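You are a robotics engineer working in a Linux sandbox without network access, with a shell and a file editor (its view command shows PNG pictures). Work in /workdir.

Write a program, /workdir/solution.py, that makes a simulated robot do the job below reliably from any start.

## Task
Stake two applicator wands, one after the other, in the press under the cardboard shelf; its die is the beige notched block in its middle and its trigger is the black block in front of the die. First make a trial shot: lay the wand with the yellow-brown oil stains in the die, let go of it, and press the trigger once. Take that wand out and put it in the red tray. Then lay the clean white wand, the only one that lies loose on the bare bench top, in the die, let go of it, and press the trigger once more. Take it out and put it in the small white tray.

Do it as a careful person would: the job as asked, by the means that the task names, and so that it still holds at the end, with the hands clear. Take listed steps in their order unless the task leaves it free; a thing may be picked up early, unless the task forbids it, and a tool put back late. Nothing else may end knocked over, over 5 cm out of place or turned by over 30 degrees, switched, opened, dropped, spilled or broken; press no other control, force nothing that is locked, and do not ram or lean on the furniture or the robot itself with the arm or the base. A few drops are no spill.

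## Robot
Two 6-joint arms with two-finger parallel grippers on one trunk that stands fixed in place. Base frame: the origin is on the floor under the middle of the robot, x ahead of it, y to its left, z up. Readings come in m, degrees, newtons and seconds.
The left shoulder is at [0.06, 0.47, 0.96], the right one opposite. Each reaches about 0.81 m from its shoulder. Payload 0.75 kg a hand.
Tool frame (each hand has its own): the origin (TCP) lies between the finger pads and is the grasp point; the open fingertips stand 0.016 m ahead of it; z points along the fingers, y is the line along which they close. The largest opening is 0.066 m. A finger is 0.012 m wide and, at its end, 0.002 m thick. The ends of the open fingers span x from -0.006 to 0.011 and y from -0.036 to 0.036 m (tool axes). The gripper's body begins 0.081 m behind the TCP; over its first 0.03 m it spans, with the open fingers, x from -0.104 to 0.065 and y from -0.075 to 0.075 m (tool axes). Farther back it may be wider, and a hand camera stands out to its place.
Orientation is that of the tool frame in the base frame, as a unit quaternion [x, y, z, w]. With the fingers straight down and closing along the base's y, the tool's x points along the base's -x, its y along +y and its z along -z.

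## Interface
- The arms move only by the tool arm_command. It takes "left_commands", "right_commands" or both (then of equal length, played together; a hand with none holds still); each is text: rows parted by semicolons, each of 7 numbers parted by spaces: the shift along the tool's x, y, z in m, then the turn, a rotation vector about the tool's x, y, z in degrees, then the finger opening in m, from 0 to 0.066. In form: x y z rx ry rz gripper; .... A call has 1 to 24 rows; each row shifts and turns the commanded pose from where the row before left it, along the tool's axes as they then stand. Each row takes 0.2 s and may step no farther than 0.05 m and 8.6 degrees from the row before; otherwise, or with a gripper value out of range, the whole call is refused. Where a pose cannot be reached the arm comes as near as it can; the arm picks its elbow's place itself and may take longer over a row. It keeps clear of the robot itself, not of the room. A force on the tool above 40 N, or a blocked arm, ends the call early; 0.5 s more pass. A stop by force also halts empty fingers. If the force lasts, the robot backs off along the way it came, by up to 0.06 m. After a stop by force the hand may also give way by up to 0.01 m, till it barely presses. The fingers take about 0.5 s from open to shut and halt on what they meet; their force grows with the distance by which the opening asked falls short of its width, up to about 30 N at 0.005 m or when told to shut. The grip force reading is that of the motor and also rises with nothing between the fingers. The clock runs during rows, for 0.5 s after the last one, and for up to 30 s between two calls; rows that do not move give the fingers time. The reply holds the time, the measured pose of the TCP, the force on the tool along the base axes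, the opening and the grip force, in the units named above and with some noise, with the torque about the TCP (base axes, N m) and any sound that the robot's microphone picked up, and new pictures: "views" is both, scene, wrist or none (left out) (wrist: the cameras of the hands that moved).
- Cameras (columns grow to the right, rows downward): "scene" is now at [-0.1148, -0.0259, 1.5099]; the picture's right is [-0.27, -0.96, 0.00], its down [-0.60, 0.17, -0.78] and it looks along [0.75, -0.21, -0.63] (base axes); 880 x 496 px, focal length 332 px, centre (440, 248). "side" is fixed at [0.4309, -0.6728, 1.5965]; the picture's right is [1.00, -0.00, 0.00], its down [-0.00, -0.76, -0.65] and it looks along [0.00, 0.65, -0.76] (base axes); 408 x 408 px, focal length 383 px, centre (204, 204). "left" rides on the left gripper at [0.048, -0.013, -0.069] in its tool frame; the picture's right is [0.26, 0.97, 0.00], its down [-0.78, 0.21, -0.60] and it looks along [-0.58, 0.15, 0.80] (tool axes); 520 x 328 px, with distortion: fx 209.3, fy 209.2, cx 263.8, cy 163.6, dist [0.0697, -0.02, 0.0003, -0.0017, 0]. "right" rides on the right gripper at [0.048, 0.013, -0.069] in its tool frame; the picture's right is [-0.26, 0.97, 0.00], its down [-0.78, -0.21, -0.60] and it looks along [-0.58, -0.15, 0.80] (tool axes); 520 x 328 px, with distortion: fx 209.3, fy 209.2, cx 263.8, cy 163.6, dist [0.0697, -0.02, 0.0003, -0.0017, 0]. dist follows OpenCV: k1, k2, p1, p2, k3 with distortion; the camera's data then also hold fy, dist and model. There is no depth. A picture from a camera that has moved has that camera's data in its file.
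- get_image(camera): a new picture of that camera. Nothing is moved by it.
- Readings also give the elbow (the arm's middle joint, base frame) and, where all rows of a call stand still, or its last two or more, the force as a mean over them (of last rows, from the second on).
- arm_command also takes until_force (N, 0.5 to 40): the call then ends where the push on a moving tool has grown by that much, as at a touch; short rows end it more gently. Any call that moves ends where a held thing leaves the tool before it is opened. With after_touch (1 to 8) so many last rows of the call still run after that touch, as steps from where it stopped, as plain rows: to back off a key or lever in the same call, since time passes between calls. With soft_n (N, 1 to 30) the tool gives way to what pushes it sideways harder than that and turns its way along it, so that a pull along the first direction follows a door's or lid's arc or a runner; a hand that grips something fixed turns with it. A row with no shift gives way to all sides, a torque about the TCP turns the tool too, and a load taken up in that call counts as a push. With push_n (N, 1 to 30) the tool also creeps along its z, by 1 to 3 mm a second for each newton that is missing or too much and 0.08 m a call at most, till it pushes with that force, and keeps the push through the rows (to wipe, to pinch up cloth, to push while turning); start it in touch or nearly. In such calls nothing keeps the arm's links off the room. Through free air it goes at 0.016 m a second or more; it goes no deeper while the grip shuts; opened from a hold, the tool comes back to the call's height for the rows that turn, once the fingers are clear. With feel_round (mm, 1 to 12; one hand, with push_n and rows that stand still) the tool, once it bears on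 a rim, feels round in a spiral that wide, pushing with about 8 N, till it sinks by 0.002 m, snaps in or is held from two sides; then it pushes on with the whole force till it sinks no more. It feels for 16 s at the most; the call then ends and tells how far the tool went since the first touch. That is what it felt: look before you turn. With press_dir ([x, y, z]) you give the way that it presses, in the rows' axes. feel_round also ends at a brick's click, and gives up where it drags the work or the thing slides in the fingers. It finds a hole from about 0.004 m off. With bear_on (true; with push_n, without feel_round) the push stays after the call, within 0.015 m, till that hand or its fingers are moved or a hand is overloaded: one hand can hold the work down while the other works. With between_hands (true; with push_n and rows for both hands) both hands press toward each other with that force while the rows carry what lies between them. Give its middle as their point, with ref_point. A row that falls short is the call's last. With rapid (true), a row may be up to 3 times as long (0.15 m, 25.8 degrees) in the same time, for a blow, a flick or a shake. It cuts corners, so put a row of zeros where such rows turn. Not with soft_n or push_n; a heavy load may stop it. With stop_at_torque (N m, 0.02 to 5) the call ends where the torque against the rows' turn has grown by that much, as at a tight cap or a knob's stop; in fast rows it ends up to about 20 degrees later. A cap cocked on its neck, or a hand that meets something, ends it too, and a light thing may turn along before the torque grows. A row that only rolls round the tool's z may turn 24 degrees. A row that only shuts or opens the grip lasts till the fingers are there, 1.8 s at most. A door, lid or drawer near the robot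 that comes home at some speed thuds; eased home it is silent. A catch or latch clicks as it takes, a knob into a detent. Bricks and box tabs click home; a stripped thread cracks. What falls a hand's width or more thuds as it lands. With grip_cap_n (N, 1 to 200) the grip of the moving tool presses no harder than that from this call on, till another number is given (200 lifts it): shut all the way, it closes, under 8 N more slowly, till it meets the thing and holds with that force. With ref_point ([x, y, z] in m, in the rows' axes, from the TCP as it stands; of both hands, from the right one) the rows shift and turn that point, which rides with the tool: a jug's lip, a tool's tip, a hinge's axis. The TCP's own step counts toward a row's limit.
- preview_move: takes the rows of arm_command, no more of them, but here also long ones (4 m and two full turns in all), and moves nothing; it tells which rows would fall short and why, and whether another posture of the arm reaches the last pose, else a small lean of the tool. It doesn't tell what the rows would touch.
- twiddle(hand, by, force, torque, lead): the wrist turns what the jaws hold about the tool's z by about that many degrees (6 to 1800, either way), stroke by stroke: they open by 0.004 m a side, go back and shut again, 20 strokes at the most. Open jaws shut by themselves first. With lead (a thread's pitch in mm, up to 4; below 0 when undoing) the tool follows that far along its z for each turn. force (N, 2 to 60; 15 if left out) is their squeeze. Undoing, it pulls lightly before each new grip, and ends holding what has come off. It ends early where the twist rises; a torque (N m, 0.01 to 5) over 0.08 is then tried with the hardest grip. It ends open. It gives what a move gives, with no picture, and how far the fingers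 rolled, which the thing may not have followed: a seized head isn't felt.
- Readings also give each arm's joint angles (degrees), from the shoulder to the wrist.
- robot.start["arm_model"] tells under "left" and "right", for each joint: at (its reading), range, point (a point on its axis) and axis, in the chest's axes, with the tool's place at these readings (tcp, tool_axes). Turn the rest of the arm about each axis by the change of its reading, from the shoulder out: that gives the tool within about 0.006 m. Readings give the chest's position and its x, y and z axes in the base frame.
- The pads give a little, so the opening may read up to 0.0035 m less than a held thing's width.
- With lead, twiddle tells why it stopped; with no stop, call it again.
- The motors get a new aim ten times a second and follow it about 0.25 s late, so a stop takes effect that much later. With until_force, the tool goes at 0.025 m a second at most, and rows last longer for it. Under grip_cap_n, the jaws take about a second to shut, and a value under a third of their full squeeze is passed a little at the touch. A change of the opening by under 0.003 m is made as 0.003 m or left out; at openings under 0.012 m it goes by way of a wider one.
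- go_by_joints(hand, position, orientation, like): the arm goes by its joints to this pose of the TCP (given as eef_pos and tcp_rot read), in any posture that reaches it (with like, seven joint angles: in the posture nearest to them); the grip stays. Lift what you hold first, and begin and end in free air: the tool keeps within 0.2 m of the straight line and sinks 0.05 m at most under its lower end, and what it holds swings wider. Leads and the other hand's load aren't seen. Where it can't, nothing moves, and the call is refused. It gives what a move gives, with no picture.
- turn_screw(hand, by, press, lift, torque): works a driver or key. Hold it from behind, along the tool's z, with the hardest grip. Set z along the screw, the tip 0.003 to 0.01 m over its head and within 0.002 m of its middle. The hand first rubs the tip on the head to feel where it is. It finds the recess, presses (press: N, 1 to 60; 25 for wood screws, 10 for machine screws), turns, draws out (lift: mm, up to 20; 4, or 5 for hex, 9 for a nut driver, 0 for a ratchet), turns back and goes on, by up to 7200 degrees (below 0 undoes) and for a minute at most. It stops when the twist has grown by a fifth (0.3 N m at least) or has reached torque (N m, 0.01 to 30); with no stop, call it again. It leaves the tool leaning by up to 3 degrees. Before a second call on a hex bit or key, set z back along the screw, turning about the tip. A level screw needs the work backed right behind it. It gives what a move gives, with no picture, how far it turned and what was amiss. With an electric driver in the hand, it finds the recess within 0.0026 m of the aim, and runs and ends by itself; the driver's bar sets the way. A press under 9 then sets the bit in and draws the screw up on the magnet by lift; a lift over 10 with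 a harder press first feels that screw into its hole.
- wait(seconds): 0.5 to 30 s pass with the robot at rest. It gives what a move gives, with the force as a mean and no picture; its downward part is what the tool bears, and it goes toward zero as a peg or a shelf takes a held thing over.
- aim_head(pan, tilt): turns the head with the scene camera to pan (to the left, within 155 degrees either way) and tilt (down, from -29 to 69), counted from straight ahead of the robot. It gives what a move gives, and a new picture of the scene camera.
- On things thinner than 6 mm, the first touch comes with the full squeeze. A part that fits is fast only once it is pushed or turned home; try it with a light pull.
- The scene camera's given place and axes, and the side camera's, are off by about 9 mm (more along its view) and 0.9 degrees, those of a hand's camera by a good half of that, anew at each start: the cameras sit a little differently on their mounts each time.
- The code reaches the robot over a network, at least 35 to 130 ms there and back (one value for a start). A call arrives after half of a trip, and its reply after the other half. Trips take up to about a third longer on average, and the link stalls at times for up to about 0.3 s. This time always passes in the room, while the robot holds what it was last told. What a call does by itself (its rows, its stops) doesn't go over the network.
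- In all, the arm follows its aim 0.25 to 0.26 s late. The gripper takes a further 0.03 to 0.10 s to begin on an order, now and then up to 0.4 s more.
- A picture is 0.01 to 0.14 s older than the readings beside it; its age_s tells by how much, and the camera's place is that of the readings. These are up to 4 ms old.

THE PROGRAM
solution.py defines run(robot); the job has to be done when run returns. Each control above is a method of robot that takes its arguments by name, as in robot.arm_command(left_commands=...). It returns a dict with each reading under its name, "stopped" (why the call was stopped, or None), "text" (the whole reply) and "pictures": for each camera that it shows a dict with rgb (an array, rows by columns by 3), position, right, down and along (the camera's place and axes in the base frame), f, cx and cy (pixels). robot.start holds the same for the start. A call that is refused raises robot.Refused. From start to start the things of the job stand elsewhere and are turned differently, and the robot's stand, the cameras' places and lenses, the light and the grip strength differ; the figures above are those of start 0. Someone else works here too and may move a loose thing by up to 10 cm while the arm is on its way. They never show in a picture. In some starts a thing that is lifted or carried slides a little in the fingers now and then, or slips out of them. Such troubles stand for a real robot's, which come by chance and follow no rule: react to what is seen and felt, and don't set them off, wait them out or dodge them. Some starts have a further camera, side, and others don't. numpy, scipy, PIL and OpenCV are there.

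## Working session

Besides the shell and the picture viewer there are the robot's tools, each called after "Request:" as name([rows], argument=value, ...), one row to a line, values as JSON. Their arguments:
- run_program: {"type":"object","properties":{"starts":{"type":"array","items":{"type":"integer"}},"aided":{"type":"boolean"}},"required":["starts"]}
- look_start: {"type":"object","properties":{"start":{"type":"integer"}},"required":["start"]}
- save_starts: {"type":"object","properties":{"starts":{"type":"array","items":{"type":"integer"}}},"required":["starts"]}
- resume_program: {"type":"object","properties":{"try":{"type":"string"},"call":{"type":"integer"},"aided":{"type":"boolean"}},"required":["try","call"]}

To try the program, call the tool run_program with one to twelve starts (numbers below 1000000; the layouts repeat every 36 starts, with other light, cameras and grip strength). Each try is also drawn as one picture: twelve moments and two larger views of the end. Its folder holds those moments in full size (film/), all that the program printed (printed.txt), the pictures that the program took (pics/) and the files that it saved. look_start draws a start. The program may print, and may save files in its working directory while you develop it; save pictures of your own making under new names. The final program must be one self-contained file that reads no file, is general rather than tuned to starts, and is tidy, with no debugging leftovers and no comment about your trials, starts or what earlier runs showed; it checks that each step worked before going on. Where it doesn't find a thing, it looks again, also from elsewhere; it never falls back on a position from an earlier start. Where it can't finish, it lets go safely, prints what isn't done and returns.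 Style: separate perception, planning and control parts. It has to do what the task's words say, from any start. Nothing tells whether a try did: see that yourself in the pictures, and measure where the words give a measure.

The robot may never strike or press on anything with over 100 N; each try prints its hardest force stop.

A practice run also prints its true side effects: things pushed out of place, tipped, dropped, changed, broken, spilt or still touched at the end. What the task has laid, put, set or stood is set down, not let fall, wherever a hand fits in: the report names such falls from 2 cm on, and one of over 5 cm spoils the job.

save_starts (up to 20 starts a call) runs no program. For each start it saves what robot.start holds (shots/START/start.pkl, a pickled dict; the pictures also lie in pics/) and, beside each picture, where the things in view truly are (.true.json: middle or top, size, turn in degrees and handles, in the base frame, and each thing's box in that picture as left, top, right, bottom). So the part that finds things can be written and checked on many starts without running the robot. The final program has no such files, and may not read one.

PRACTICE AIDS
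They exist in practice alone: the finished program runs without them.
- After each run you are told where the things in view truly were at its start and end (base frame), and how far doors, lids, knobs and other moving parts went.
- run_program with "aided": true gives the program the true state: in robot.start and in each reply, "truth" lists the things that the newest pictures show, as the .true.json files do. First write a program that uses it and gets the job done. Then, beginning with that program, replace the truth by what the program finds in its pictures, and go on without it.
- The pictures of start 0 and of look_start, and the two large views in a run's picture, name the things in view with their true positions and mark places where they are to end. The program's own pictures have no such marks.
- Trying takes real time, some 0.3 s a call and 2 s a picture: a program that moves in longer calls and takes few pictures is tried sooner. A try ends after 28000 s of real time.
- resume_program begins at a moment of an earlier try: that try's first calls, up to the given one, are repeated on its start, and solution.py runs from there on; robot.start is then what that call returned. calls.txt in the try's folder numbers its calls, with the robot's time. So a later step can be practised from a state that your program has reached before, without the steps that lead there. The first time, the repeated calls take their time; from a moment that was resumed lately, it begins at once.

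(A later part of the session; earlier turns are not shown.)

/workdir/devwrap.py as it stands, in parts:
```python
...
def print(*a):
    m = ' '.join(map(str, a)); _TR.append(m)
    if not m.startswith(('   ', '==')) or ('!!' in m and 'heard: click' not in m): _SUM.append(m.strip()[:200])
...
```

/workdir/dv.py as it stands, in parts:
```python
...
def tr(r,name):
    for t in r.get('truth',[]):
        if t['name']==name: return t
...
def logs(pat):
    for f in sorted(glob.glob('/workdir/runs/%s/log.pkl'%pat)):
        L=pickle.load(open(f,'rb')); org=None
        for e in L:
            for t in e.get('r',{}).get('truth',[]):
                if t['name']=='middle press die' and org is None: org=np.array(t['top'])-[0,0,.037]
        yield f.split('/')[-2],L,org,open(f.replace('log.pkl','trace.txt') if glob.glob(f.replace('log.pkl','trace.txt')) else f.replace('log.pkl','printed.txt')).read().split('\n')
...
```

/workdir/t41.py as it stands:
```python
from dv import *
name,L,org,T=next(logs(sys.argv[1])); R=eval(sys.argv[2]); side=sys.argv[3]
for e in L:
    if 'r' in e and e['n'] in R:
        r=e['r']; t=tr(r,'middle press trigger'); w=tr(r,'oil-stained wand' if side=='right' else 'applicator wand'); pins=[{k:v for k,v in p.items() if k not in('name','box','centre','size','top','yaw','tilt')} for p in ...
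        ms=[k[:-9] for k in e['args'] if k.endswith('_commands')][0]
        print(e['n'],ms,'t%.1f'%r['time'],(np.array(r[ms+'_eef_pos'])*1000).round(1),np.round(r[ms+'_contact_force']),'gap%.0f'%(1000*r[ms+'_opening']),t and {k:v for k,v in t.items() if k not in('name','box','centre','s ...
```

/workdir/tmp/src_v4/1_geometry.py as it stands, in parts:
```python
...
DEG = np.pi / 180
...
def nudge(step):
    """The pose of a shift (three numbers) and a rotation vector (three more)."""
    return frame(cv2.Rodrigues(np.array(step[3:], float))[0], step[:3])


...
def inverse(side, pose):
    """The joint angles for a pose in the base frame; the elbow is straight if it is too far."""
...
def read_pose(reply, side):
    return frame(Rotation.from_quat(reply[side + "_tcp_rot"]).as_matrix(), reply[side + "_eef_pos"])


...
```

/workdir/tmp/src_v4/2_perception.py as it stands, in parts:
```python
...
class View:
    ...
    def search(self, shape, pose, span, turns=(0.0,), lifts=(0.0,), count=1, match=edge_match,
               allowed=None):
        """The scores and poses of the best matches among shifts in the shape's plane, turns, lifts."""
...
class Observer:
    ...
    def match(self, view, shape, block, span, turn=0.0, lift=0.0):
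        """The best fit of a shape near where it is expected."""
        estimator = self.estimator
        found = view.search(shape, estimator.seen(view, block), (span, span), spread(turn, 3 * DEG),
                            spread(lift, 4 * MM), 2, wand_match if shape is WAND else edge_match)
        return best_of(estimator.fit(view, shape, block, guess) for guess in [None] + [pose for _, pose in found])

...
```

```bash
cd /workdir; cat dv.py; python3 t41.py 021_start10010 "range(60,76)" right | cut -c1-220; grep -n "" runs/021_start10010/trace.txt | sed -n 40,110p | cut -c1-200
```

```text
import pickle, json, glob, time, sys
exec(''.join(open(f).read() for f in sorted(glob.glob('/workdir/src/[1-5]_*.py'))))
np.set_printoptions(precision=3, suppress=True, linewidth=170)
def draw(view,Qs,s=2,box=None,g=1.,text=''):
    im=cv2.resize((255*(view.rgb[:,:,::-1]/255.)**g).astype(np.uint8),None,fx=s,fy=s,interpolation=cv2.INTER_CUBIC)
    for Q,col in zip(Qs,[(0,0,255),(0,200,0),(255,100,0),(255,0,255),(0,200,255)]*3):
        for u in Q: cv2.circle(im,tuple(np.rint(((u+.5)*s-.5)*8).astype(int).tolist()),6,col,-1,cv2.LINE_AA,3)
    if box is not None: x,y,w,h=box; x=max(0,min(x,520-w)); y=max(0,min(y,328-h)); im=im[int(y*s):int(y*s)+int(h*s),int(x*s):int(x*s)+int(w*s)].copy()
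    cv2.putText(im,text,(3,14),0,0.45,(0,0,0),3); cv2.putText(im,text,(3,14),0,0.45,(0,255,255),1)
    return im
def sheet(ims,cols,out='/workdir/tmp/m1.png'):
    h=max(i.shape[0] for i in ims); w=max(i.shape[1] for i in ims)
    ims=[cv2.copyMakeBorder(i,0,h-i.shape[0],0,w-i.shape[1],0) for i in ims]
    while len(ims)%cols: ims.append(np.zeros_like(ims[0]))
    cv2.imwrite(out,np.vstack([np.hstack(ims[i:i+cols]) for i in range(0,len(ims),cols)]))
def tr(r,name):
    for t in r.get('truth',[]):
        if t['name']==name: return t
def true_start(s,name):
    for f in glob.glob('/workdir/shots/%d/pics/*.true.json'%(s%36)):
        for t in json.load(open(f))['things']:
            if t['name']==name: return t
U6=np.array([1000]*3+[180/np.pi]*3)
def dataset():
    for o in pickle.load(open('/workdir/tmp/set.pkl','rb')):
        if o['k']==0: est=Estimator(o['side'],o['st'])
        est.keep(Fit(*o['after'])); v=View(o['r'],o['side']); v.cover(v.fingers,est.seen(v,MOUNT)); yield o,est,v
def true_wand(s,side,org):
    w=true_start(s,'oil-stained wand' if side=='right' else 'applicator wand'); H=(w['yaw']-90)*DEG
    return frame(rot_z(H),np.array(w['centre'])-.017*np.array([np.cos(H),np.sin(H),0])-org)
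def logs(pat):
    for f in sorted(glob.glob('/workdir/runs/%s/log.pkl'%pat)):
        L=pickle.load(open(f,'rb')); org=None
        for e in L:
            for t in e.get('r',{}).get('truth',[]):
                if t['name']=='middle press die' and org is None: org=np.array(t['top'])-[0,0,.037]
        yield f.split('/')[-2],L,org,open(f.replace('log.pkl','trace.txt') if glob.glob(f.replace('log.pkl','trace.txt')) else f.replace('log.pkl','printed.txt')).read().split('\n')
def moment(L,n):
    """estimator and view just after take_in of picture n"""
    e=[e for e in L if e['n']==n and 'r' in e][0]; side=[k for k in e['r']['pictures'] if k in('left','right')][0]; v=View(e['r'],side)
    est=Estimator(side,L[0]['r']); now=[t for t in L if t['name']=='track' and t['side']==side and t['n']==n]
    later=[t for t in now if t['block'] not in (MOUNT,HELD) and 'before' in t]
    ts=[t for t in L if t['name']=='track' and t['side']==side and t['ok'] and (t['n']<n or t['n']==n and t['block'] in(MOUNT,HELD))]
    est.keep(Fit(*(later[0]['before'] if later else ts[-1]['fit']))); est.last_joints=v.joints
    v.cover(v.fingers,est.seen(v,MOUNT))
    if any(t['holding'] for t in now): v.cover(WAND,est.seen(v,HELD))
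    return est,v,e['r']
def wand_truth(r,side,org):
    t=tr(r,'oil-stained wand' if side=='right' else 'applicator wand')
    return None if t is None else (np.array(t['centre'])-org,t['yaw']-90,t['tilt']-90)
def pics_after(T,key):
    """numbers of pictures within each section of the trace that begins with key"""
    import re; out=[]; cur=None
    for l in T:
        if l.startswith('=='): 
            cur=[] if key in l else None
            if cur is not None: out.append(cur)
        elif cur is not None:
            m=re.match(r'\s+#(\d+) (lying|tray|held|press)',l)
            if m and int(m.group(1)) not in cur: cur.append(int(m.group(1)))
    return out
60 right t113.1 [509.1 -52.1 812. ] [-6. -6.  4.] gap18 {'moves': 'slides', 'axis': [0.0, 0.0, -1.0], 'now': -0.0, 'shut_open': [0.0, 0.003]} [-2. -1. 52.] 
61 right t114.2 [509.3 -51.4 810. ] [-14. -16.   3.] gap18 {'moves': 'slides', 'axis': [0.0, 0.0, -1.0], 'now': -0.0, 'shut_open': [0.0, 0.003]} [-2. -1. 50.] 
62 right t115.1 [509.4 -51.4 810. ] [-12. -15.   3.] gap18 {'moves': 'slides', 'axis': [0.0, 0.0, -1.0], 'now': -0.0, 'shut_open': [0.0, 0.003]} [-2. -1. 50.] 
63 right t116.5 [510.8 -49.8 807.5] [-2. -1.  5.] gap17 {'moves': 'slides', 'axis': [0.0, 0.0, -1.0], 'now': -0.0, 'shut_open': [0.0, 0.003]} [ 0.  1. 48.] 
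64 right t117.7 [510.6 -50.2 805.4] [2. 3. 5.] gap17 {'moves': 'slides', 'axis': [0.0, 0.0, -1.0], 'now': -0.0, 'shut_open': [0.0, 0.003]} [ 0.  1. 47.] 
65 right t118.9 [509.2 -50.7 802.9] [-5. -5.  5.] gap17 {'moves': 'slides', 'axis': [0.0, 0.0, -1.0], 'now': 0.0003, 'shut_open': [0.0, 0.003]} [-2.  0. 46.] 
66 right t119.6 [509.1 -50.8 802.8] [-3. -5.  5.] gap17 {'moves': 'slides', 'axis': [0.0, 0.0, -1.0], 'now': 0.0004, 'shut_open': [0.0, 0.003]} [-2.  0. 46.] 
67 right t121.2 [509.4 -50.3 802.4] [2. 4. 7.] gap17 {'moves': 'slides', 'axis': [0.0, 0.0, -1.0], 'now': 0.001, 'shut_open': [0.0, 0.003]} [-2.  0. 45.] 
68 right t122.0 [509.4 -50.3 802.2] [1. 3. 6.] gap17 {'moves': 'slides', 'axis': [0.0, 0.0, -1.0], 'now': 0.0013, 'shut_open': [0.0, 0.003]} [-1.  0. 45.] 
69 right t123.4 [509.7 -50.3 801.3] [-18. -16.   8.] gap17 {'moves': 'slides', 'axis': [0.0, 0.0, -1.0], 'now': 0.002, 'shut_open': [0.0, 0.003]} [-1.  0. 45.] CLICK
70 right t124.2 [509.7 -50.2 801.2] [-16. -16.   8.] gap17 {'moves': 'slides', 'axis': [0.0, 0.0, -1.0], 'now': 0.002, 'shut_open': [0.0, 0.003]} [-1.  0. 45.] 
71 right t125.8 [510.6 -49.1 799.9] [-12.  -7.   8.] gap17 {'moves': 'slides', 'axis': [0.0, 0.0, -1.0], 'now': 0.003, 'shut_open': [0.0, 0.003]} [-1.  1. 45.] 
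72 right t126.5 [510.6 -49.1 799.9] [-12.  -7.   7.] gap17 {'moves': 'slides', 'axis': [0.0, 0.0, -1.0], 'now': 0.003, 'shut_open': [0.0, 0.003]} [-1.  1. 45.] 
73 right t128.1 [511.4 -48.6 799.1] [-15.  -8.   9.] gap17 {'moves': 'slides', 'axis': [0.0, 0.0, -1.0], 'now': 0.003, 'shut_open': [0.0, 0.003]} [-1.  1. 45.] 
74 right t129.4 [516.5 -51.2 798.8] [-12. -12.   6.] gap26 {'moves': 'slides', 'axis': [0.0, 0.0, -1.0], 'now': 0.0009, 'shut_open': [0.0, 0.003]} [ 0.  1. 45.] 
75 right t131.2 [517.8 -54.2 838.4] [ 4.  5. -8.] gap26 {'moves': 'slides', 'axis': [0.0, 0.0, -1.0], 'now': -0.0, 'shut_open': [0.0, 0.003]} [ 1.  1. 46.] 
40:== right take_loose #37
41:   #38 travel(1) ([ -22.6 -284.9   63. ] y-0 p35 r0) err [0.4 2.8 0.3] rot 0.3 e104
42:   #39 lying q0.83 ([ -13.4 -286.6    9.4] h-0.3 d3.5) true [   0 -286    8] err [ 3.1 -0.7  0.4] tilt 96 intool [-22.4   4.4  49. ]
43:   #40 travel(1) ([ -22.6 -284.9   63. ] y-0 p35 r0) err [-0.1  2.   0.1] rot 0.3 e104
44:   #41 lying q0.92 ([ -12.4 -286.6    8.9] h-0.2 d6.1) true [   0 -286    8] err [ 4.  -0.6 -0.8] tilt 96 intool [-23.3   3.9  50.7]
45:   #41 lying q0.78 ([ -13.3 -287.     9. ] h-0.5 d0.0) true [   0 -286    8] err [ 3.2 -1.1  1. ] tilt 96 intool [-22.7   4.   49.3]
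46:   #43 slide(1) ([ -21.8 -286.9   41.1] y-1 p35 r-0) err [-0.4  3.1  0.9] rot 0.6 e105
47:   #44 lying q0.79 ([ -13.2 -287.1    9. ] h-0.6 d0.0) true [   0 -286    8] err [ 3.3 -1.2  1. ] tilt 96 intool [-10.8   3.6  32.1]
48:   #46 sink(2) ([ -21.7 -287.    28.1] y-1 p35 r-0) err [-1.1 -0.7 -0.8] rot 0.5 e105
49:   #47 lying q0.65 ([ -12.6 -287.3    9. ] h-0.7 d0.1) true [   0 -286    8] err [ 3.9 -1.5  1. ] tilt 96 intool [-2.5 -0.7 20.2]
50:   #50 sink(3) ([ -21.1 -287.2   18.1] y-1 p35 r-0) err [-1.3  0.6 -0.6] rot 0.2 e104
51:   #51 lying q0.75 ([ -12.1 -287.2    9. ] h-0.8 d0.1) true [   0 -286    8] err [ 4.4 -1.5  1. ] tilt 96 intool [ 3.7  0.4 12.9]
52:   #52 fingers -> 17.6 force 11.4
53:   #53 slide(1) ([ -22.1 -285.    62.9] y-0 p35 r0) err [-0.6  2.6 -0.7] rot 0.7 e104
54:   #54 held q0.87 ([ -11.4 -282.5   58. ] h0.4 d-1.1) true [   2 -280   54] err [ 3.1 -2.4  4.3] tilt 94 intool [ 5.7  0.1 10.2]
55:   #54 held q0.63 ([ -10.8 -282.2   54.7] h0.8 d0.2) true [   2 -280   54] err [ 3.7 -2.   0.6] tilt 94 intool [ 4.3 -0.2 13.3]
56:== right lay_in_die #54
57:   #55 travel(1) ([-28.4   0.3  99.6] y-1 p32 r-0) err [-1.5  2.3  1.5] rot 0.2 e47
58:   #56 held q0.69 ([-19.3   2.2  95.8] h-0.1 d1.6) true [-3  4 90] err [ 0.2 -1.8  5.4] tilt 97 intool [6.2 0.  9.9]
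59:   #56 held q0.71 ([-19.3   2.2  95.3] h0.1 d2.1) true [-3  4 90] err [ 0.2 -1.8  4.7] tilt 97 intool [ 5.9  0.1 10.4]
60:   #56 press q0.67 tool ([-29.8   3.  101.3] y-1 p32 r0)
61:   #57 slide(1) ([-28.7   0.2  78.6] y-1 p32 r-0) err [-0.4  3.4  2.4] rot 0.4 e47
62:   #58 held q0.79 ([-18.7   2.8  74.2] h0.2 d2.1) true [-3  4 69] err [ 0.8 -1.2  4.6] tilt 97 intool [ 5.6  0.1 10.6]
63:   #58 held q0.81 ([-18.7   2.8  74.5] h0.0 d1.9) true [-3  4 69] err [ 0.8 -1.2  5. ] tilt 97 intool [ 5.8  0.1 10.3]
64:   #58 press q0.65 tool ([-29.    3.2  80.4] y-1 p32 r0)
65:   #61 sink(3) ([-28.5   0.3  64.6] y-1 p32 r-0) err [ 0.3 -0.9 -3.2] rot 0.4 e48
66:   #62 held q0.71 ([-17.7  -0.9  56. ] h-1.0 d2.3) true [-2 -1 50] err [ 0.7 -0.2  5.4] tilt 97 intool [ 6.  0. 10.]
67:   #62 held q0.76 ([-17.7  -0.9  55.7] h-0.8 d2.3) true [-2 -1 50] err [ 0.7 -0.2  5. ] tilt 97 intool [ 5.9  0.1 10.3]
68:   #62 press q0.66 tool ([-28.   -0.5  61.7] y-1 p31 r-0)
69:   #65 sink(3) ([-28.6   0.2  54.6] y-0 p32 r-0) err [0.3 0.1 0. ] rot 0.4 e48
70:   #66 held q0.76 ([-17.8   0.2  46.3] h0.7 d1.6) true [-2  0 46] err [ 0.7  0.4 -0.2] tilt 90 intool [ 4.8 -0.2 12.5]
71:   #66 held q0.66 ([-17.8   0.1  48.7] h0.1 d2.3) true [-2  0 46] err [0.7 0.1 2. ] tilt 90 intool [ 6.  -0.1 10.5]
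72:   #66 press q0.65 tool ([-28.3   0.1  54.5] y-1 p31 r-0)
73:   #68 held q0.84 ([-17.5   0.5  45.4] h0.2 d1.9) true [-1  0 45] err [ 0.   0.5 -0.2] tilt 88 intool [ 4.6 -0.1 12.8]
74:   #68 held q0.64 ([-17.5   0.3  48. ] h-0.2 d2.3) true [-1  0 45] err [-0.   0.3  2.3] tilt 88 intool [ 6.   0.1 10.5]
75:   #68 press q0.62 tool ([-28.    0.5  53.8] y-0 p31 r-0)
76:   #69 !! None heard: click
77:   #70 held q0.77 ([-17.3   0.5  44.6] h0.3 d2.0) true [-1  0 45] err [ 0.1  0.6 -1. ] tilt 88 intool [ 4.6 -0.  12.4]
78:   #70 held q0.67 ([-17.4   0.3  46.8] h0.0 d2.4) true [-1  0 45] err [0.1 0.3 1.2] tilt 88 intool [ 5.8  0.2 10.4]
79:   #70 press q0.60 tool ([-27.9   0.6  53.1] y-0 p31 r-0)
80:   #72 held q0.77 ([-17.2   1.7  44.2] h-0.4 d1.0) true [-1  1 45] err [ 0.3  0.6 -1.1] tilt 86 intool [ 4.5  0.1 11.6]
81:   #72 held q0.73 ([-17.4   1.6  45.8] h-0.2 d2.2) true [-1  1 45] err [0.1 0.5 0.2] tilt 86 intool [ 5.2  0.2 10.1]
82:   #72 press q0.58 tool ([-27.3   1.7  51.6] y-0 p31 r0)
83:== right release #73
84:   #75 slide(1) ([-21.4  -0.7  95.5] y0 p32 r0) err [ 1.9 -2.9 -5.2] rot 0.5 e47
85:   #77 press q0.70 tool ([-20.   -2.9  91.3] y-0 p32 r0)
86:   #77 lying q0.73 ([-14.7   1.   45.9] h-0.6 d0.1) true [ 1  1 46] err [ 0.8 -0.1 -0.1] tilt 90 intool [-19.3  -3.7  41.5]
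87:== right press_trigger #77
88:   #78 travel(1) ([-17.8 -25.   96.2] y-0 p30 r4) err [-0.6 -0.2 -4.8] rot 0.4 e56
89:   #79 press q0.67 tool ([-18.8 -25.   91.3] y-0 p30 r4)
90:   #79 lying q0.70 ([-14.6   1.2  46. ] h-0.3 d0.1) true [ 1  1 46] err [ 0.9  0.1 -0. ] tilt 90 intool [-19.9 -23.2  42.7]
91:   #81 slide(1) ([-17.8 -25.   73.2] y-0 p30 r4) err [-0.1  0.6  1.9] rot 0.2 e57
92:   #82 press q0.65 tool ([-17.8 -24.6  74.8] y-0 p30 r4)
93:   #84 sink(2) ([-17.8 -25.   56.2] y-0 p30 r4) err [-0.2 -0.5 -0.5] rot 0.5 e57
94:   #90 !! None heard: click
95:== right get_clear #90
96:   #91 slide(1) ([-17.7 -28.6  93.4] y-0 p29 r4) err [-1.2  1.  -4.9] rot 0.7 e56
97:== right over_die #92
98:   #93 travel(1) ([-22.8   0.  100. ] y-0 p35 r0) err [0.5 0.5 0.9] rot 0.3 e49
99:   #94 press q0.73 tool ([-21.8   0.2 101.2] y-0 p35 r0)
100:   #94 lying q0.75 ([-14.8   0.9  46. ] h-0.8 d0.1) true [ 1  0 46] err [ 0.7  0.7 -0.1] tilt 90 intool [-26.   -0.7  49.3]
101:== right take_from_die #94
102:   #96 slide(1) ([-23.3   1.   78. ] y-1 p35 r0) err [1.8 0.2 1.9] rot 0.1 e49
103:   #97 press q0.65 tool ([-21.6   1.3  79.8] y-1 p35 r-0)
104:   #97 lying q0.78 ([-14.8   0.9  46. ] h-0.8 d0.2) true [ 1  0 46] err [ 0.7  0.7 -0.1] tilt 90 intool [-13.8   0.3  31.6]
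105:   #99 sink(2) ([-23.3   1.   65. ] y-1 p35 r-0) err [-1.2 -1.1 -3.1] rot 0.6 e50
106:   #100 press q0.66 tool ([-24.3   0.   62. ] y-1 p34 r-0)
107:   #100 lying q0.78 ([-14.8   0.8  45.9] h-0.7 d0.2) true [ 1  0 46] err [ 0.7  0.6 -0.2] tilt 90 intool [-1.3 -1.  18.7]
108:   #102 sink(2) ([-23.3   0.9  55. ] y-1 p35 r-0) err [ 1.1  0.6 -0.4] rot 0.4 e49
109:   #103 press q0.67 tool ([-22.5   1.6  54.5] y-1 p35 r0)
110:   #103 lying q0.77 ([-14.8   0.8  45.9] h-0.6 d0.2) true [ 1  0 46] err [ 0.7  0.6 -0.2] tilt 90 intool [ 1.4  0.8 11.6]
```

```bash
cd /workdir; cat > t42.py <<'E'
from dv import *
import re
# max trigger travel per section, and number of clicks
for name,L,org,T in logs(sys.argv[1]):
    marks=[(int(m.group(3)),m.group(1),m.group(2)) for l in T for m in [re.match(r'== (\w+) (\w+) #(\d+)',l)] if m]
    out={}; clicks=[]
    for e in L:
        if 'r' not in e or e['n']==0: continue
        sec=[m for m in marks if m[0]<e['n']]
        t=tr(e['r'],'middle press trigger')
        if 'click' in e['r']['text']: clicks.append(e['n'])
        if t and sec and sec[-1][2] not in('press_trigger',):
            k=(sec[-1][1][0]+':'+sec[-1][2]+'#%d'%sec[-1][0])
            if t['now']>0.00005: out[k]=max(out.get(k,0),t['now']*1000)
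    print(name,len(clicks),{k:round(v,1) for k,v in out.items()})
E
python3 t42.py "02[01]_*" | head -40; grep -h "sink(" runs/02[01]_*/trace.txt | python3 -c "
import sys,re,numpy as np
R=[]
for l in sys.stdin:
    m=re.search(r'sink\((\d)\) \(\[(.*?)\].*err \[(.*?)\].* e(\d+)',l); p=list(map(float,m.group(2).split())); e=list(map(float,m.group(3).split()))
    R.append([int(m.group(1))]+p+e+[int(m.group(4))])
R=np.array(R); np.set_printoptions(precision=1,suppress=True)
for nm,s in (('die',np.abs(R[:,2])<15),('other',np.abs(R[:,2])>100)):
    for n in range(5):
        r=R[s&(R[:,0]==n)]
        if len(r): print(nm,n,len(r),'mean',r[:,4:7].mean(0),'sd',r[:,4:7].std(0),'min',r[:,4:7].min(0),'max',r[:,4:7].max(0))
"
```

```text
020_start36 2 {'l:take_from_die#206': 0.1}
020_start40 3 {'r:lay_in_die#53': 0.8, 'r:release#71': 2.4, 'l:take_from_die#204': 0.3}
020_start41 2 {'r:take_from_die#85': 0.1, 'l:release#179': 0.4}
020_start47 3 {'r:take_from_die#85': 0.1, 'l:release#173': 2.1}
020_start64 2 {}
020_start67 3 {'r:take_from_die#87': 0.1, 'l:release#184': 2.1}
021_start1001 2 {'r:lay_in_die#54': 0.9, 'l:take_from_die#207': 0.1}
021_start10010 4 {'r:lay_in_die#54': 3.0, 'r:release#73': 0.9, 'l:lay_in_die#176': 3.0, 'l:release#196': 2.6, 'l:take_from_die#200': 0.3}
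021_start2002 3 {'l:release#187': 1.3}
021_start3003 2 {'r:lay_in_die#55': 0.4, 'r:take_from_die#90': 0.2, 'l:take_from_die#210': 0.1}
021_start4004 2 {'l:release#181': 0.2, 'l:take_from_die#203': 1.1}
021_start5005 2 {'r:take_from_die#87': 0.1, 'l:lay_in_die#170': 1.4}
021_start6006 2 {'l:take_from_die#211': 0.1}
021_start7007 2 {'l:lay_in_die#173': 1.0, 'l:release#190': 1.3, 'r:over_die#197': 2.0}
021_start8008 2 {'r:take_from_die#95': 0.2, 'l:lay_in_die#177': 0.4, 'l:release#193': 1.2}
021_start9009 3 {'l:lay_in_die#173': 2.4, 'l:release#194': 2.0, 'l:take_from_die#217': 0.2}
die 1 11 mean [-0.7 -0.   0.4] sd [0.5 0.8 0.5] min [-1.4 -1.  -0.8] max [-0.   1.7  0.9]
die 2 73 mean [-0.2  0.  -0.7] sd [0.6 0.7 1.1] min [-1.4 -1.6 -3.1] max [1.1 1.5 1. ]
die 3 36 mean [-0.  -0.  -1.5] sd [0.6 0.5 1.4] min [-1.3 -0.9 -3.9] max [1.3 1.  0.5]
die 4 12 mean [-0.2  0.4 -2.8] sd [0.9 0.9 2.1] min [-2.3 -1.1 -5.5] max [1.2 2.3 0.9]
other 1 10 mean [-0.7 -0.4  0.6] sd [0.5 0.5 0.4] min [-1.3 -1.1 -0.3] max [0.1 0.3 1. ]
other 2 142 mean [-0.2 -0.1 -0.2] sd [0.6 0.8 0.6] min [-2.  -1.8 -2. ] max [1.2 1.8 1. ]
other 3 32 mean [ 0.   0.  -0.5] sd [0.8 0.6 1. ] min [-1.6 -1.6 -3.1] max [1.4 1.  0.9]
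other 4 8 mean [ 0.3 -0.2 -0.1] sd [0.7 0.6 1. ] min [-0.9 -1.1 -1.5] max [1.1 1.  1.5]
```

```bash
cd /workdir; grep "sink([34])" runs/02[01]_*/trace.txt | awk -F'err' '{split($2,a,"[][]"); split(a[2],b," "); if (b[3]<-2.5) print}' | cut -c1-150 | head -30; cat > t43.py <<'E'
from dv import *
name,L,org,T=next(logs(sys.argv[1])); R=eval(sys.argv[2]); side=sys.argv[3]
np.set_printoptions(precision=2, suppress=True, linewidth=200)
C=read_pose(L[0]['r'],side); pj=pc=pp=None
for e in L:
    if 'r' not in e or e['n']==0: continue
    r=e['r']; rows=e['args'].get(side+'_commands')
    if not rows: continue
    for row in rows.split(';'):
        v=np.array(row.split(),float); C=C@nudge(np.r_[v[:3],v[3:6]*DEG])
    if r['stopped'] or 'out of reach' in r['text']: C=read_pose(r,side)
    P=read_pose(r,side); j=inverse(side,P)/DEG; c=inverse(side,C)/DEG
    if e['n'] in R: print(e['n'],len(rows.split(';')),'dc',c-pc,'dj',j-pj,'lead',c-j,'dp',(P[:3,3]-pp)*1000, 'e%.0f'%j[2])
    pj,pc,pp=j,c,P[:3,3]
E
python3 t43.py 021_start10010 "range(57,76)" right
```

```text
runs/020_start36/trace.txt:   #176 sink(3) ([-27.8   1.1  66.2] y0 p33 r-8) err [-0.8  0.2 -3.1] rot 0.6 e38
runs/020_start40/trace.txt:   #60 sink(3) ([-27.   -2.6  67.2] y1 p25 r16) err [ 0.9 -0.7 -3.5] rot 0.3 e40
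runs/020_start64/trace.txt:   #59 sink(3) ([-25.4  -0.1  68. ] y-1 p33 r-0) err [ 0.   0.1 -3.9] rot 0.6 e44
runs/020_start67/trace.txt:   #92 sink(3) ([-22.3   1.   65. ] y-1 p35 r-0) err [-1.3 -0.2 -3.2] rot 0.5 e66
runs/020_start67/trace.txt:   #176 sink(4) ([-26.8   4.4  68.1] y1 p33 r-30) err [ 0.   1.3 -5.5] rot 0.6 e33
runs/020_start67/trace.txt:   #181 sink(4) ([-26.7   4.4  58.1] y1 p33 r-30) err [-0.8 -0.5 -2.7] rot 0.6 e33
runs/021_start10010/trace.txt:   #61 sink(3) ([-28.5   0.3  64.6] y-1 p32 r-0) err [ 0.3 -0.9 -3.2] rot 0.4 e48
runs/021_start10010/trace.txt:   #188 sink(3) ([-26.3   2.6  57.2] y1 p28 r-20) err [-1.1  0.6 -3.3] rot 0.8 e38
runs/021_start10010/trace.txt:   #218 sink(3) ([-26.8   4.   72. ] y0 p33 r-16) err [ 0.2  0.5 -3.5] rot 0.4 e37
runs/021_start2002/trace.txt:   #63 sink(3) ([-26.6  -0.4  67.6] y1 p33 r0) err [ 0.9  0.1 -3. ] rot 0.3 e52
runs/021_start2002/trace.txt:   #217 sink(4) ([-22.8   6.6  67.6] y0 p35 r-18) err [-2.3  0.3 -2.7] rot 1.0 e39
runs/021_start4004/trace.txt:   #175 sink(3) ([-27.4   2.6  67.6] y1 p33 r-16) err [-0.4  1.  -3.4] rot 0.7 e39
runs/021_start5005/trace.txt:   #93 sink(3) ([-23.5   0.2  64.9] y-0 p35 r-0) err [-0.1  0.8 -2.8] rot 0.4 e64
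runs/021_start5005/trace.txt:   #178 sink(4) ([-25.5   1.2  67.6] y-1 p27 r-8) err [-0.2  1.  -5.5] rot 0.7 e37
runs/021_start7007/trace.txt:   #27 sink(3) ([ -17.8 -282.3   20.2] y-90 p10 r-0) err [-0.5  0.1 -3.1] rot 0.7 e84
runs/021_start7007/trace.txt:   #181 sink(4) ([-27.1   1.3  66. ] y1 p26 r-12) err [-0.1  1.6 -5.4] rot 0.2 e39
runs/021_start8008/trace.txt:   #185 sink(4) ([-25.6   1.3  65.6] y-1 p26 r-12) err [-0.8  0.6 -3.8] rot 2.0 e37
runs/021_start9009/trace.txt:   #62 sink(3) ([-26.8  -0.4  69. ] y0 p33 r0) err [-0.1 -0.8 -3. ] rot 0.2 e65
runs/021_start9009/trace.txt:   #182 sink(4) ([-26.    1.7  67.1] y-0 p24 r-12) err [-1.1  2.3 -4. ] rot 0.3 e41
57 4 dc [-0.1   1.76  0.79 -0.47 -2.02  1.26] dj [ 0.    2.    0.18 -0.79 -1.72  1.63] lead [-0.38  0.17  1.   -0.13 -0.63 -0.16] dp [  0.9   0.5 -20.2] e47
58 1 dc [0. 0. 0. 0. 0. 0.] dj [-0.09 -0.06  0.22  0.14 -0.24 -0.06] lead [-0.29  0.24  0.78 -0.27 -0.39 -0.09] dp [ 0.1 -0.5 -0.7] e48
59 3 dc [-0.18  1.08  0.34 -0.46 -0.73  0.53] dj [-0.14  0.8   0.85 -0.65 -0.99  0.55] lead [-0.32  0.52  0.28 -0.08 -0.13 -0.11] dp [  0.   -3.4 -12. ] e48
60 3 dc [-0.05  0.34  0.07 -0.12 -0.59  0.42] dj [-0.11  0.4   0.19 -0.23 -0.49  0.15] lead [-0.26  0.46  0.16  0.03 -0.22  0.16] dp [ 0.7 -1.1 -4.8] e49
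61 3 dc [ 0.06  0.02 -0.    0.01 -0.33  0.41] dj [-0.05  0.37 -0.42  0.34  0.06 -0.02] lead [-0.15  0.1   0.58 -0.3  -0.62  0.6 ] dp [ 0.2  0.7 -2. ] e48
62 1 dc [0. 0. 0. 0. 0. 0.] dj [ 0.02  0.11 -0.21 -0.03  0.23  0.07] lead [-0.17 -0.01  0.79 -0.27 -0.85  0.52] dp [0.1 0.  0. ] e48
63 3 dc [ 0.02  0.57  0.09 -0.11 -0.63 -0.11] dj [-0.01  0.25  0.19 -0.45 -1.06  0.59] lead [-0.14  0.32  0.69  0.07 -0.42 -0.18] dp [ 1.4  1.6 -2.5] e48
64 3 dc [ 0.03  0.32  0.05  0.26  0.21 -0.59] dj [-0.04  0.1   0.2   0.03 -0.27 -0.52] lead [-0.07  0.54  0.55  0.3   0.07 -0.26] dp [-0.2 -0.4 -2.1] e48
65 3 dc [0.07 0.19 0.03 0.15 0.26 0.03] dj [ 0.    0.19 -0.03  0.4   0.21 -0.35] lead [-0.01  0.54  0.61  0.05  0.12  0.12] dp [-1.4 -0.5 -2.5] e48
66 1 dc [0. 0. 0. 0. 0. 0.] dj [ 0.   -0.02  0.07 -0.02 -0.04  0.03] lead [-0.01  0.57  0.54  0.07  0.16  0.09] dp [-0.1 -0.1 -0.1] e48
67 3 dc [-0.31  0.06 -0.   -0.09 -0.83 -0.2 ] dj [-0.02  0.1  -0.12  0.06 -0.09 -0.03] lead [-0.3   0.52  0.66 -0.08 -0.58 -0.08] dp [ 0.3  0.5 -0.4] e48
68 1 dc [0. 0. 0. 0. 0. 0.] dj [ 0.    0.02  0.   -0.01 -0.02  0.01] lead [-0.3   0.51  0.65 -0.07 -0.56 -0.1 ] dp [ 0.   0.  -0.2] e48
69 3 dc [-0.29  0.06 -0.   -0.08 -0.77 -0.19] dj [-0.03  0.11 -0.04 -0.01 -0.11 -0.1 ] lead [-0.56  0.45  0.69 -0.14 -1.23 -0.18] dp [ 0.3  0.  -0.9] e48
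70 1 dc [0. 0. 0. 0. 0. 0.] dj [-0.05 -0.02  0.01  0.19 -0.08 -0.13] lead [-0.52  0.46  0.68 -0.34 -1.15 -0.06] dp [ 0.   0.1 -0.1] e48
71 3 dc [-0.3   0.06  0.   -0.08 -0.8  -0.19] dj [-0.05  0.07  0.2  -0.12 -0.81  0.03] lead [-0.76  0.45  0.48 -0.3  -1.14 -0.28] dp [ 0.9  1.1 -1.3] e49
72 1 dc [0. 0. 0. 0. 0. 0.] dj [-0.02 -0.07  0.14  0.03 -0.17  0.02] lead [-0.73  0.52  0.34 -0.33 -0.96 -0.3 ] dp [0. 0. 0.] e49
73 3 dc [-0.3   0.06  0.   -0.09 -0.8  -0.19] dj [-0.13  0.1  -0.08  0.31 -0.35 -0.21] lead [-0.9   0.48  0.42 -0.73 -1.41 -0.28] dp [ 0.8  0.5 -0.8] e49
74 4 dc [0. 0. 0. 0. 0. 0.] dj [-0.42  0.21 -0.14 -0.64 -0.42 -0.19] lead [-0.48  0.27  0.56 -0.08 -0.99 -0.09] dp [ 5.1 -2.6 -0.3] e48
75 6 dc [-0.02 -5.8  -1.95  2.36  5.56 -3.49] dj [-0.29 -3.61 -1.07  1.89  4.37 -3.2 ] lead [-0.21 -1.93 -0.32  0.39  0.21 -0.37] dp [ 1.3 -3.  39.6] e47
```

```bash
cd /workdir; cat > t44.py <<'E'
import sys,re,glob,numpy as np
np.set_printoptions(precision=1,suppress=True,linewidth=200)
D={}
for f in sorted(glob.glob('runs/%s/trace.txt'%sys.argv[1])):
    sec=None;k=0
    for l in open(f):
        m=re.match(r'== (\w+) (\w+)',l)
        if m: sec=m.group(2);k=0
        m=re.search(r'sink\((\d)\) \(\[(.*?)\].*err \[(.*?)\].* e(\d+)',l)
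        if m:
            k+=1; D.setdefault((sec,k),[]).append([int(m.group(1))]+list(map(float,m.group(3).split()))+[int(m.group(4))])
for k,R in D.items():
    R=np.array(R); print(k,len(R),'n',np.bincount(R[:,0].astype(int)),'mean',R[:,1:4].mean(0),'sd',R[:,1:4].std(0),'z',np.sort(R[:,3])[:8],'max',R[:,3].max(), 'x',R[:,1].min(),R[:,1].max())
E
python3 t44.py "02[01]_*"; python3 t43.py 021_start10010 "range(180,198)" left; python3 t43.py 020_start67 "range(170,186)" left
```

```text
('take_loose', 1) 64 n [ 0  1 52  9  2] mean [-0.1 -0.2 -0.2] sd [0.6 0.9 0.7] z [-2.2 -2.  -1.5 -1.2 -1.2 -1.2 -1.1 -1.1] max 1.0 x -1.5 1.2
('take_loose', 2) 64 n [ 0  9 39 14  2] mean [-0.2  0.  -0.3] sd [0.7 0.6 0.8] z [-3.1 -2.  -1.8 -1.8 -1.5 -1.5 -1.4 -1.2] max 1.0 x -1.3 1.3
('put_down', 1) 32 n [ 0  0 29  1  2] mean [-0.4 -0.2 -0.1] sd [0.8 0.7 0.8] z [-2.  -1.9 -1.9 -1.1 -1.  -0.8 -0.7 -0.7] max 0.9 x -2.0 1.0
('lay_in_die', 1) 33 n [ 0  1 12 13  7] mean [-0.  0. -2.] sd [0.6 0.9 1.8] z [-5.5 -5.5 -5.4 -4.  -3.9 -3.8 -3.5 -3.5] max 0.9 x -1.1 1.2
('lay_in_die', 2) 33 n [ 0  2 19  9  3] mean [-0.1  0.  -0.9] sd [0.6 0.5 1.1] z [-3.3 -2.7 -2.7 -2.3 -2.1 -2.  -2.  -1.9] max 0.9 x -1.1 1.1
('press_trigger', 1) 31 n [ 0  0 21 10] mean [-0.1 -0.3 -0.5] sd [0.8 0.7 0.9] z [-2.8 -2.4 -1.8 -1.8 -1.4 -1.2 -1.  -1. ] max 0.8 x -1.7 1.7
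('take_from_die', 1) 33 n [ 0  1 23  8  1] mean [-0.4  0.1 -0.6] sd [0.6 0.7 1.2] z [-3.2 -3.1 -2.8 -2.7 -2.1 -2.  -2.  -1.8] max 1.0 x -2.3 0.6
('take_from_die', 2) 33 n [ 0  7 19  6  1] mean [-0.2  0.  -0.6] sd [0.7 0.6 1.1] z [-3.1 -2.9 -2.4 -2.1 -1.8 -1.5 -1.4 -1.3] max 0.9 x -1.4 1.3
('find_tray', 1) 32 n [ 0  0 22  8  2] mean [ 0.2 -0.1 -0. ] sd [0.6 0.5 0.7] z [-2.1 -1.3 -1.2 -1.  -0.6 -0.4 -0.4 -0.3] max 1.5 x -1.6 1.4
('over_die', 1) 1 n [0 0 1] mean [ 0.1 -1.6 -0.5] sd [0. 0. 0.] z [-0.5] max -0.5 x 0.1 0.1
180 1 dc [0. 0. 0. 0. 0. 0.] dj [ 0.02  0.09 -0.05  0.   -0.05  0.  ] lead [-0.02  0.15  0.61 -0.18 -0.23  0.05] dp [ 0.2  0.  -0.7] e37
181 3 dc [-0.06  0.9   0.33  0.13 -0.95 -0.3 ] dj [ 0.01  0.94  0.18 -0.3  -0.34  0.02] lead [-0.1   0.1   0.76  0.25 -0.84 -0.27] dp [ -1.9   1.1 -12. ] e37
182 3 dc [-0.08  0.27  0.04  0.47 -0.71 -0.39] dj [-0.01  0.28 -0.05  0.29 -0.17 -0.22] lead [-0.17  0.09  0.85  0.44 -1.38 -0.45] dp [ 0.4  0.2 -2.5] e37
183 3 dc [-0.07  0.08 -0.    0.17 -0.48 -0.17] dj [-0.05  0.05 -0.09  0.27 -0.93  0.01] lead [-0.19  0.12  0.94  0.34 -0.93 -0.63] dp [ 1.4 -2.8  1.7] e37
184 3 dc [-0.02 -0.01  0.02 -0.13  0.56 -0.14] dj [-0.07  0.    0.07  0.44 -0.01 -0.92] lead [-0.14  0.11  0.89 -0.23 -0.36  0.16] dp [ 0.   0.2 -0.2] e37
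185 1 dc [0. 0. 0. 0. 0. 0.] dj [-0.02  0.02 -0.01  0.05  0.08  0.08] lead [-0.12  0.09  0.91 -0.28 -0.44  0.08] dp [-0.2  0.1 -0.3] e37
186 3 dc [ 0.06  0.68  0.15 -0.34 -0.32  0.36] dj [ 0.01  0.13  0.31 -0.53 -0.4   0.56] lead [-0.06  0.64  0.74 -0.08 -0.36 -0.13] dp [-1.5 -0.4 -3.3] e38
187 3 dc [ 0.06  0.53  0.09  0.29 -0.28 -0.31] dj [ 0.04  0.18  0.09 -0.1  -0.15  0.29] lead [-0.04  1.    0.74  0.31 -0.48 -0.72] dp [-0.2  0.4 -2.5] e38
188 3 dc [ 0.02  0.39  0.06  0.42 -0.24 -0.64] dj [-0.01  0.82 -0.26  0.27  0.21 -0.19] lead [-0.    0.57  1.05  0.46 -0.93 -1.18] dp [-0.5  1.6 -8.1] e38
189 1 dc [0. 0. 0. 0. 0. 0.] dj [ 0.    0.03  0.    0.01 -0.03 -0.01] lead [-0.    0.55  1.05  0.45 -0.9  -1.16] dp [ 0.   0.  -0.3] e38
190 3 dc [ 0.42  0.18  0.   -0.1  -1.3   0.39] dj [ 0.15  0.2   0.09  0.06 -1.17 -0.34] lead [ 0.27  0.53  0.97  0.28 -1.04 -0.43] dp [ 2.3 -1.3 -0.9] e38
191 1 dc [0. 0. 0. 0. 0. 0.] dj [-0.01  0.03 -0.05  0.    0.01 -0.  ] lead [ 0.28  0.49  1.01  0.28 -1.05 -0.42] dp [ 0.  -0.1 -0.1] e38
192 3 dc [ 0.29  0.12  0.   -0.06 -0.89  0.26] dj [-0.02  0.25 -0.27 -0.1  -0.15 -0.1 ] lead [ 0.58  0.37  1.28  0.32 -1.79 -0.06] dp [ 0.2 -1.1 -0.9] e37
193 1 dc [0. 0. 0. 0. 0. 0.] dj [ 0.    0.01  0.    0.   -0.01 -0.  ] lead [ 0.58  0.36  1.28  0.31 -1.78 -0.06] dp [ 0.   0.  -0.1] e37
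194 3 dc [ 0.3   0.13  0.   -0.07 -0.95  0.28] dj [ 0.08 -0.01  0.45 -0.27 -1.25  0.12] lead [ 0.81  0.51  0.83  0.51 -1.48  0.1 ] dp [ 0.5 -1.6 -0.9] e38
195 1 dc [0. 0. 0. 0. 0. 0.] dj [ 0.02  0.03 -0.03 -0.11 -0.04  0.33] lead [ 0.78  0.48  0.87  0.63 -1.44 -0.23] dp [ 0.1 -0.1 -0.1] e38
196 3 dc [ 0.31  0.14  0.   -0.08 -0.98  0.29] dj [ 0.17 -0.04  0.23 -0.62 -0.77  0.29] lead [ 0.93  0.66  0.64  1.17 -1.65 -0.23] dp [ 0.8 -0.8  0. ] e38
197 4 dc [0. 0. 0. 0. 0. 0.] dj [-0.19 -0.16 -0.06  0.27 -0.06 -0.35] lead [ 1.11  0.82  0.7   0.9  -1.59  0.12] dp [-0.7 -1.9  2.6] e38
170 1 dc [0. 0. 0. 0. 0. 0.] dj [ 0.01  0.04 -0.03 -0.01 -0.01  0.01] lead [ 0.09  0.28  1.2   0.34 -1.24 -0.44] dp [ 0.1  0.  -0.2] e32
171 4 dc [ 0.03  1.73  0.35  1.15 -2.09 -1.03] dj [ 0.09  1.97  0.06  0.25 -1.93 -0.41] lead [ 0.02  0.03  1.49  1.24 -1.41 -1.05] dp [  0.7  -0.6 -20.7] e32
172 1 dc [0. 0. 0. 0. 0. 0.] dj [-0.03 -0.01  0.07  0.29 -0.07 -0.34] lead [ 0.05  0.04  1.42  0.95 -1.34 -0.71] dp [ 0.1  0.1 -0.1] e32
173 3 dc [-0.08  1.12  0.14  0.86 -0.7  -0.62] dj [ 0.01  0.88  0.3   1.1  -1.15 -0.59] lead [-0.04  0.28  1.25  0.71 -0.89 -0.75] dp [  1.1   0.8 -10.1] e32
174 3 dc [-0.09  0.41  0.02 -0.08  0.03 -0.23] dj [ 0.02  0.2   1.02  0.46 -1.01 -0.68] lead [-0.14  0.49  0.25  0.18  0.15 -0.3 ] dp [-0.9  1.6 -7.5] e33
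175 3 dc [-0.08  0.04 -0.   -0.07 -0.3  -0.06] dj [-0.02  0.17  0.05 -0.09  0.12 -0.07] lead [-0.21  0.36  0.21  0.2  -0.28 -0.29] dp [-0.8  0.6 -2.8] e33
176 3 dc [-0.06  0.13  0.    0.2  -0.75 -0.2 ] dj [-0.07  0.15  0.13  0.55 -0.53 -0.67] lead [-0.2   0.34  0.07 -0.15 -0.5   0.18] dp [ 0.1 -0.7 -1.4] e33
177 1 dc [0. 0. 0. 0. 0. 0.] dj [-0.01  0.04 -0.11 -0.02  0.06  0.02] lead [-0.18  0.3   0.18 -0.14 -0.56  0.17] dp [ 0.  -0.2  0.1] e33
178 3 dc [ 0.03  0.51 -0.04 -0.03 -0.87  0.2 ] dj [-0.03  0.38 -0.02  0.05 -0.85 -0.01] lead [-0.12  0.44  0.16 -0.22 -0.58  0.37] dp [ 0.  -1.7 -2.7] e33
179 3 dc [ 0.06  0.18 -0.02 -0.06 -0.06  0.18] dj [-0.02  0.21 -0.4   0.03 -0.09 -0.05] lead [-0.05  0.41  0.53 -0.3  -0.55  0.6 ] dp [ 0.6 -1.2  0.5] e33
180 3 dc [ 0.07  0.12 -0.03 -0.25  0.49  0.4 ] dj [ 0.02  0.09  0.33 -0.45  0.3   0.97] lead [-0.    0.44  0.17 -0.1  -0.36  0.03] dp [-1.7  1.8 -4.4] e33
181 3 dc [ 0.06  0.09 -0.    0.46 -0.42 -0.86] dj [ 0.02  0.37 -0.62 -0.19  0.23 -0.16] lead [ 0.04  0.15  0.79  0.55 -1.01 -0.67] dp [ 0.6 -0.7 -0.7] e33
182 1 dc [0. 0. 0. 0. 0. 0.] dj [ 0.01  0.02 -0.04 -0.02  0.02  0.02] lead [ 0.03  0.13  0.84  0.56 -1.03 -0.7 ] dp [0.1 0.  0. ] e32
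183 3 dc [ 0.41  0.21 -0.   -0.27 -1.35  0.53] dj [ 0.4   0.25 -0.07  0.08 -1.54  0.14] lead [ 0.05  0.09  0.9   0.22 -0.84 -0.31] dp [ 5.  -0.5  0.7] e32
184 1 dc [0. 0. 0. 0. 0. 0.] dj [ 0.01  0.02  0.01  0.   -0.04  0.  ] lead [ 0.03  0.07  0.89  0.22 -0.81 -0.31] dp [ 0.1  0.1 -0.3] e32
185 4 dc [0. 0. 0. 0. 0. 0.] dj [ 0.06  0.07 -0.07 -0.33 -0.17  0.13] lead [-0.03  0.    0.96  0.55 -0.64 -0.45] dp [ 0.3 -0.3 -0.2] e32
```

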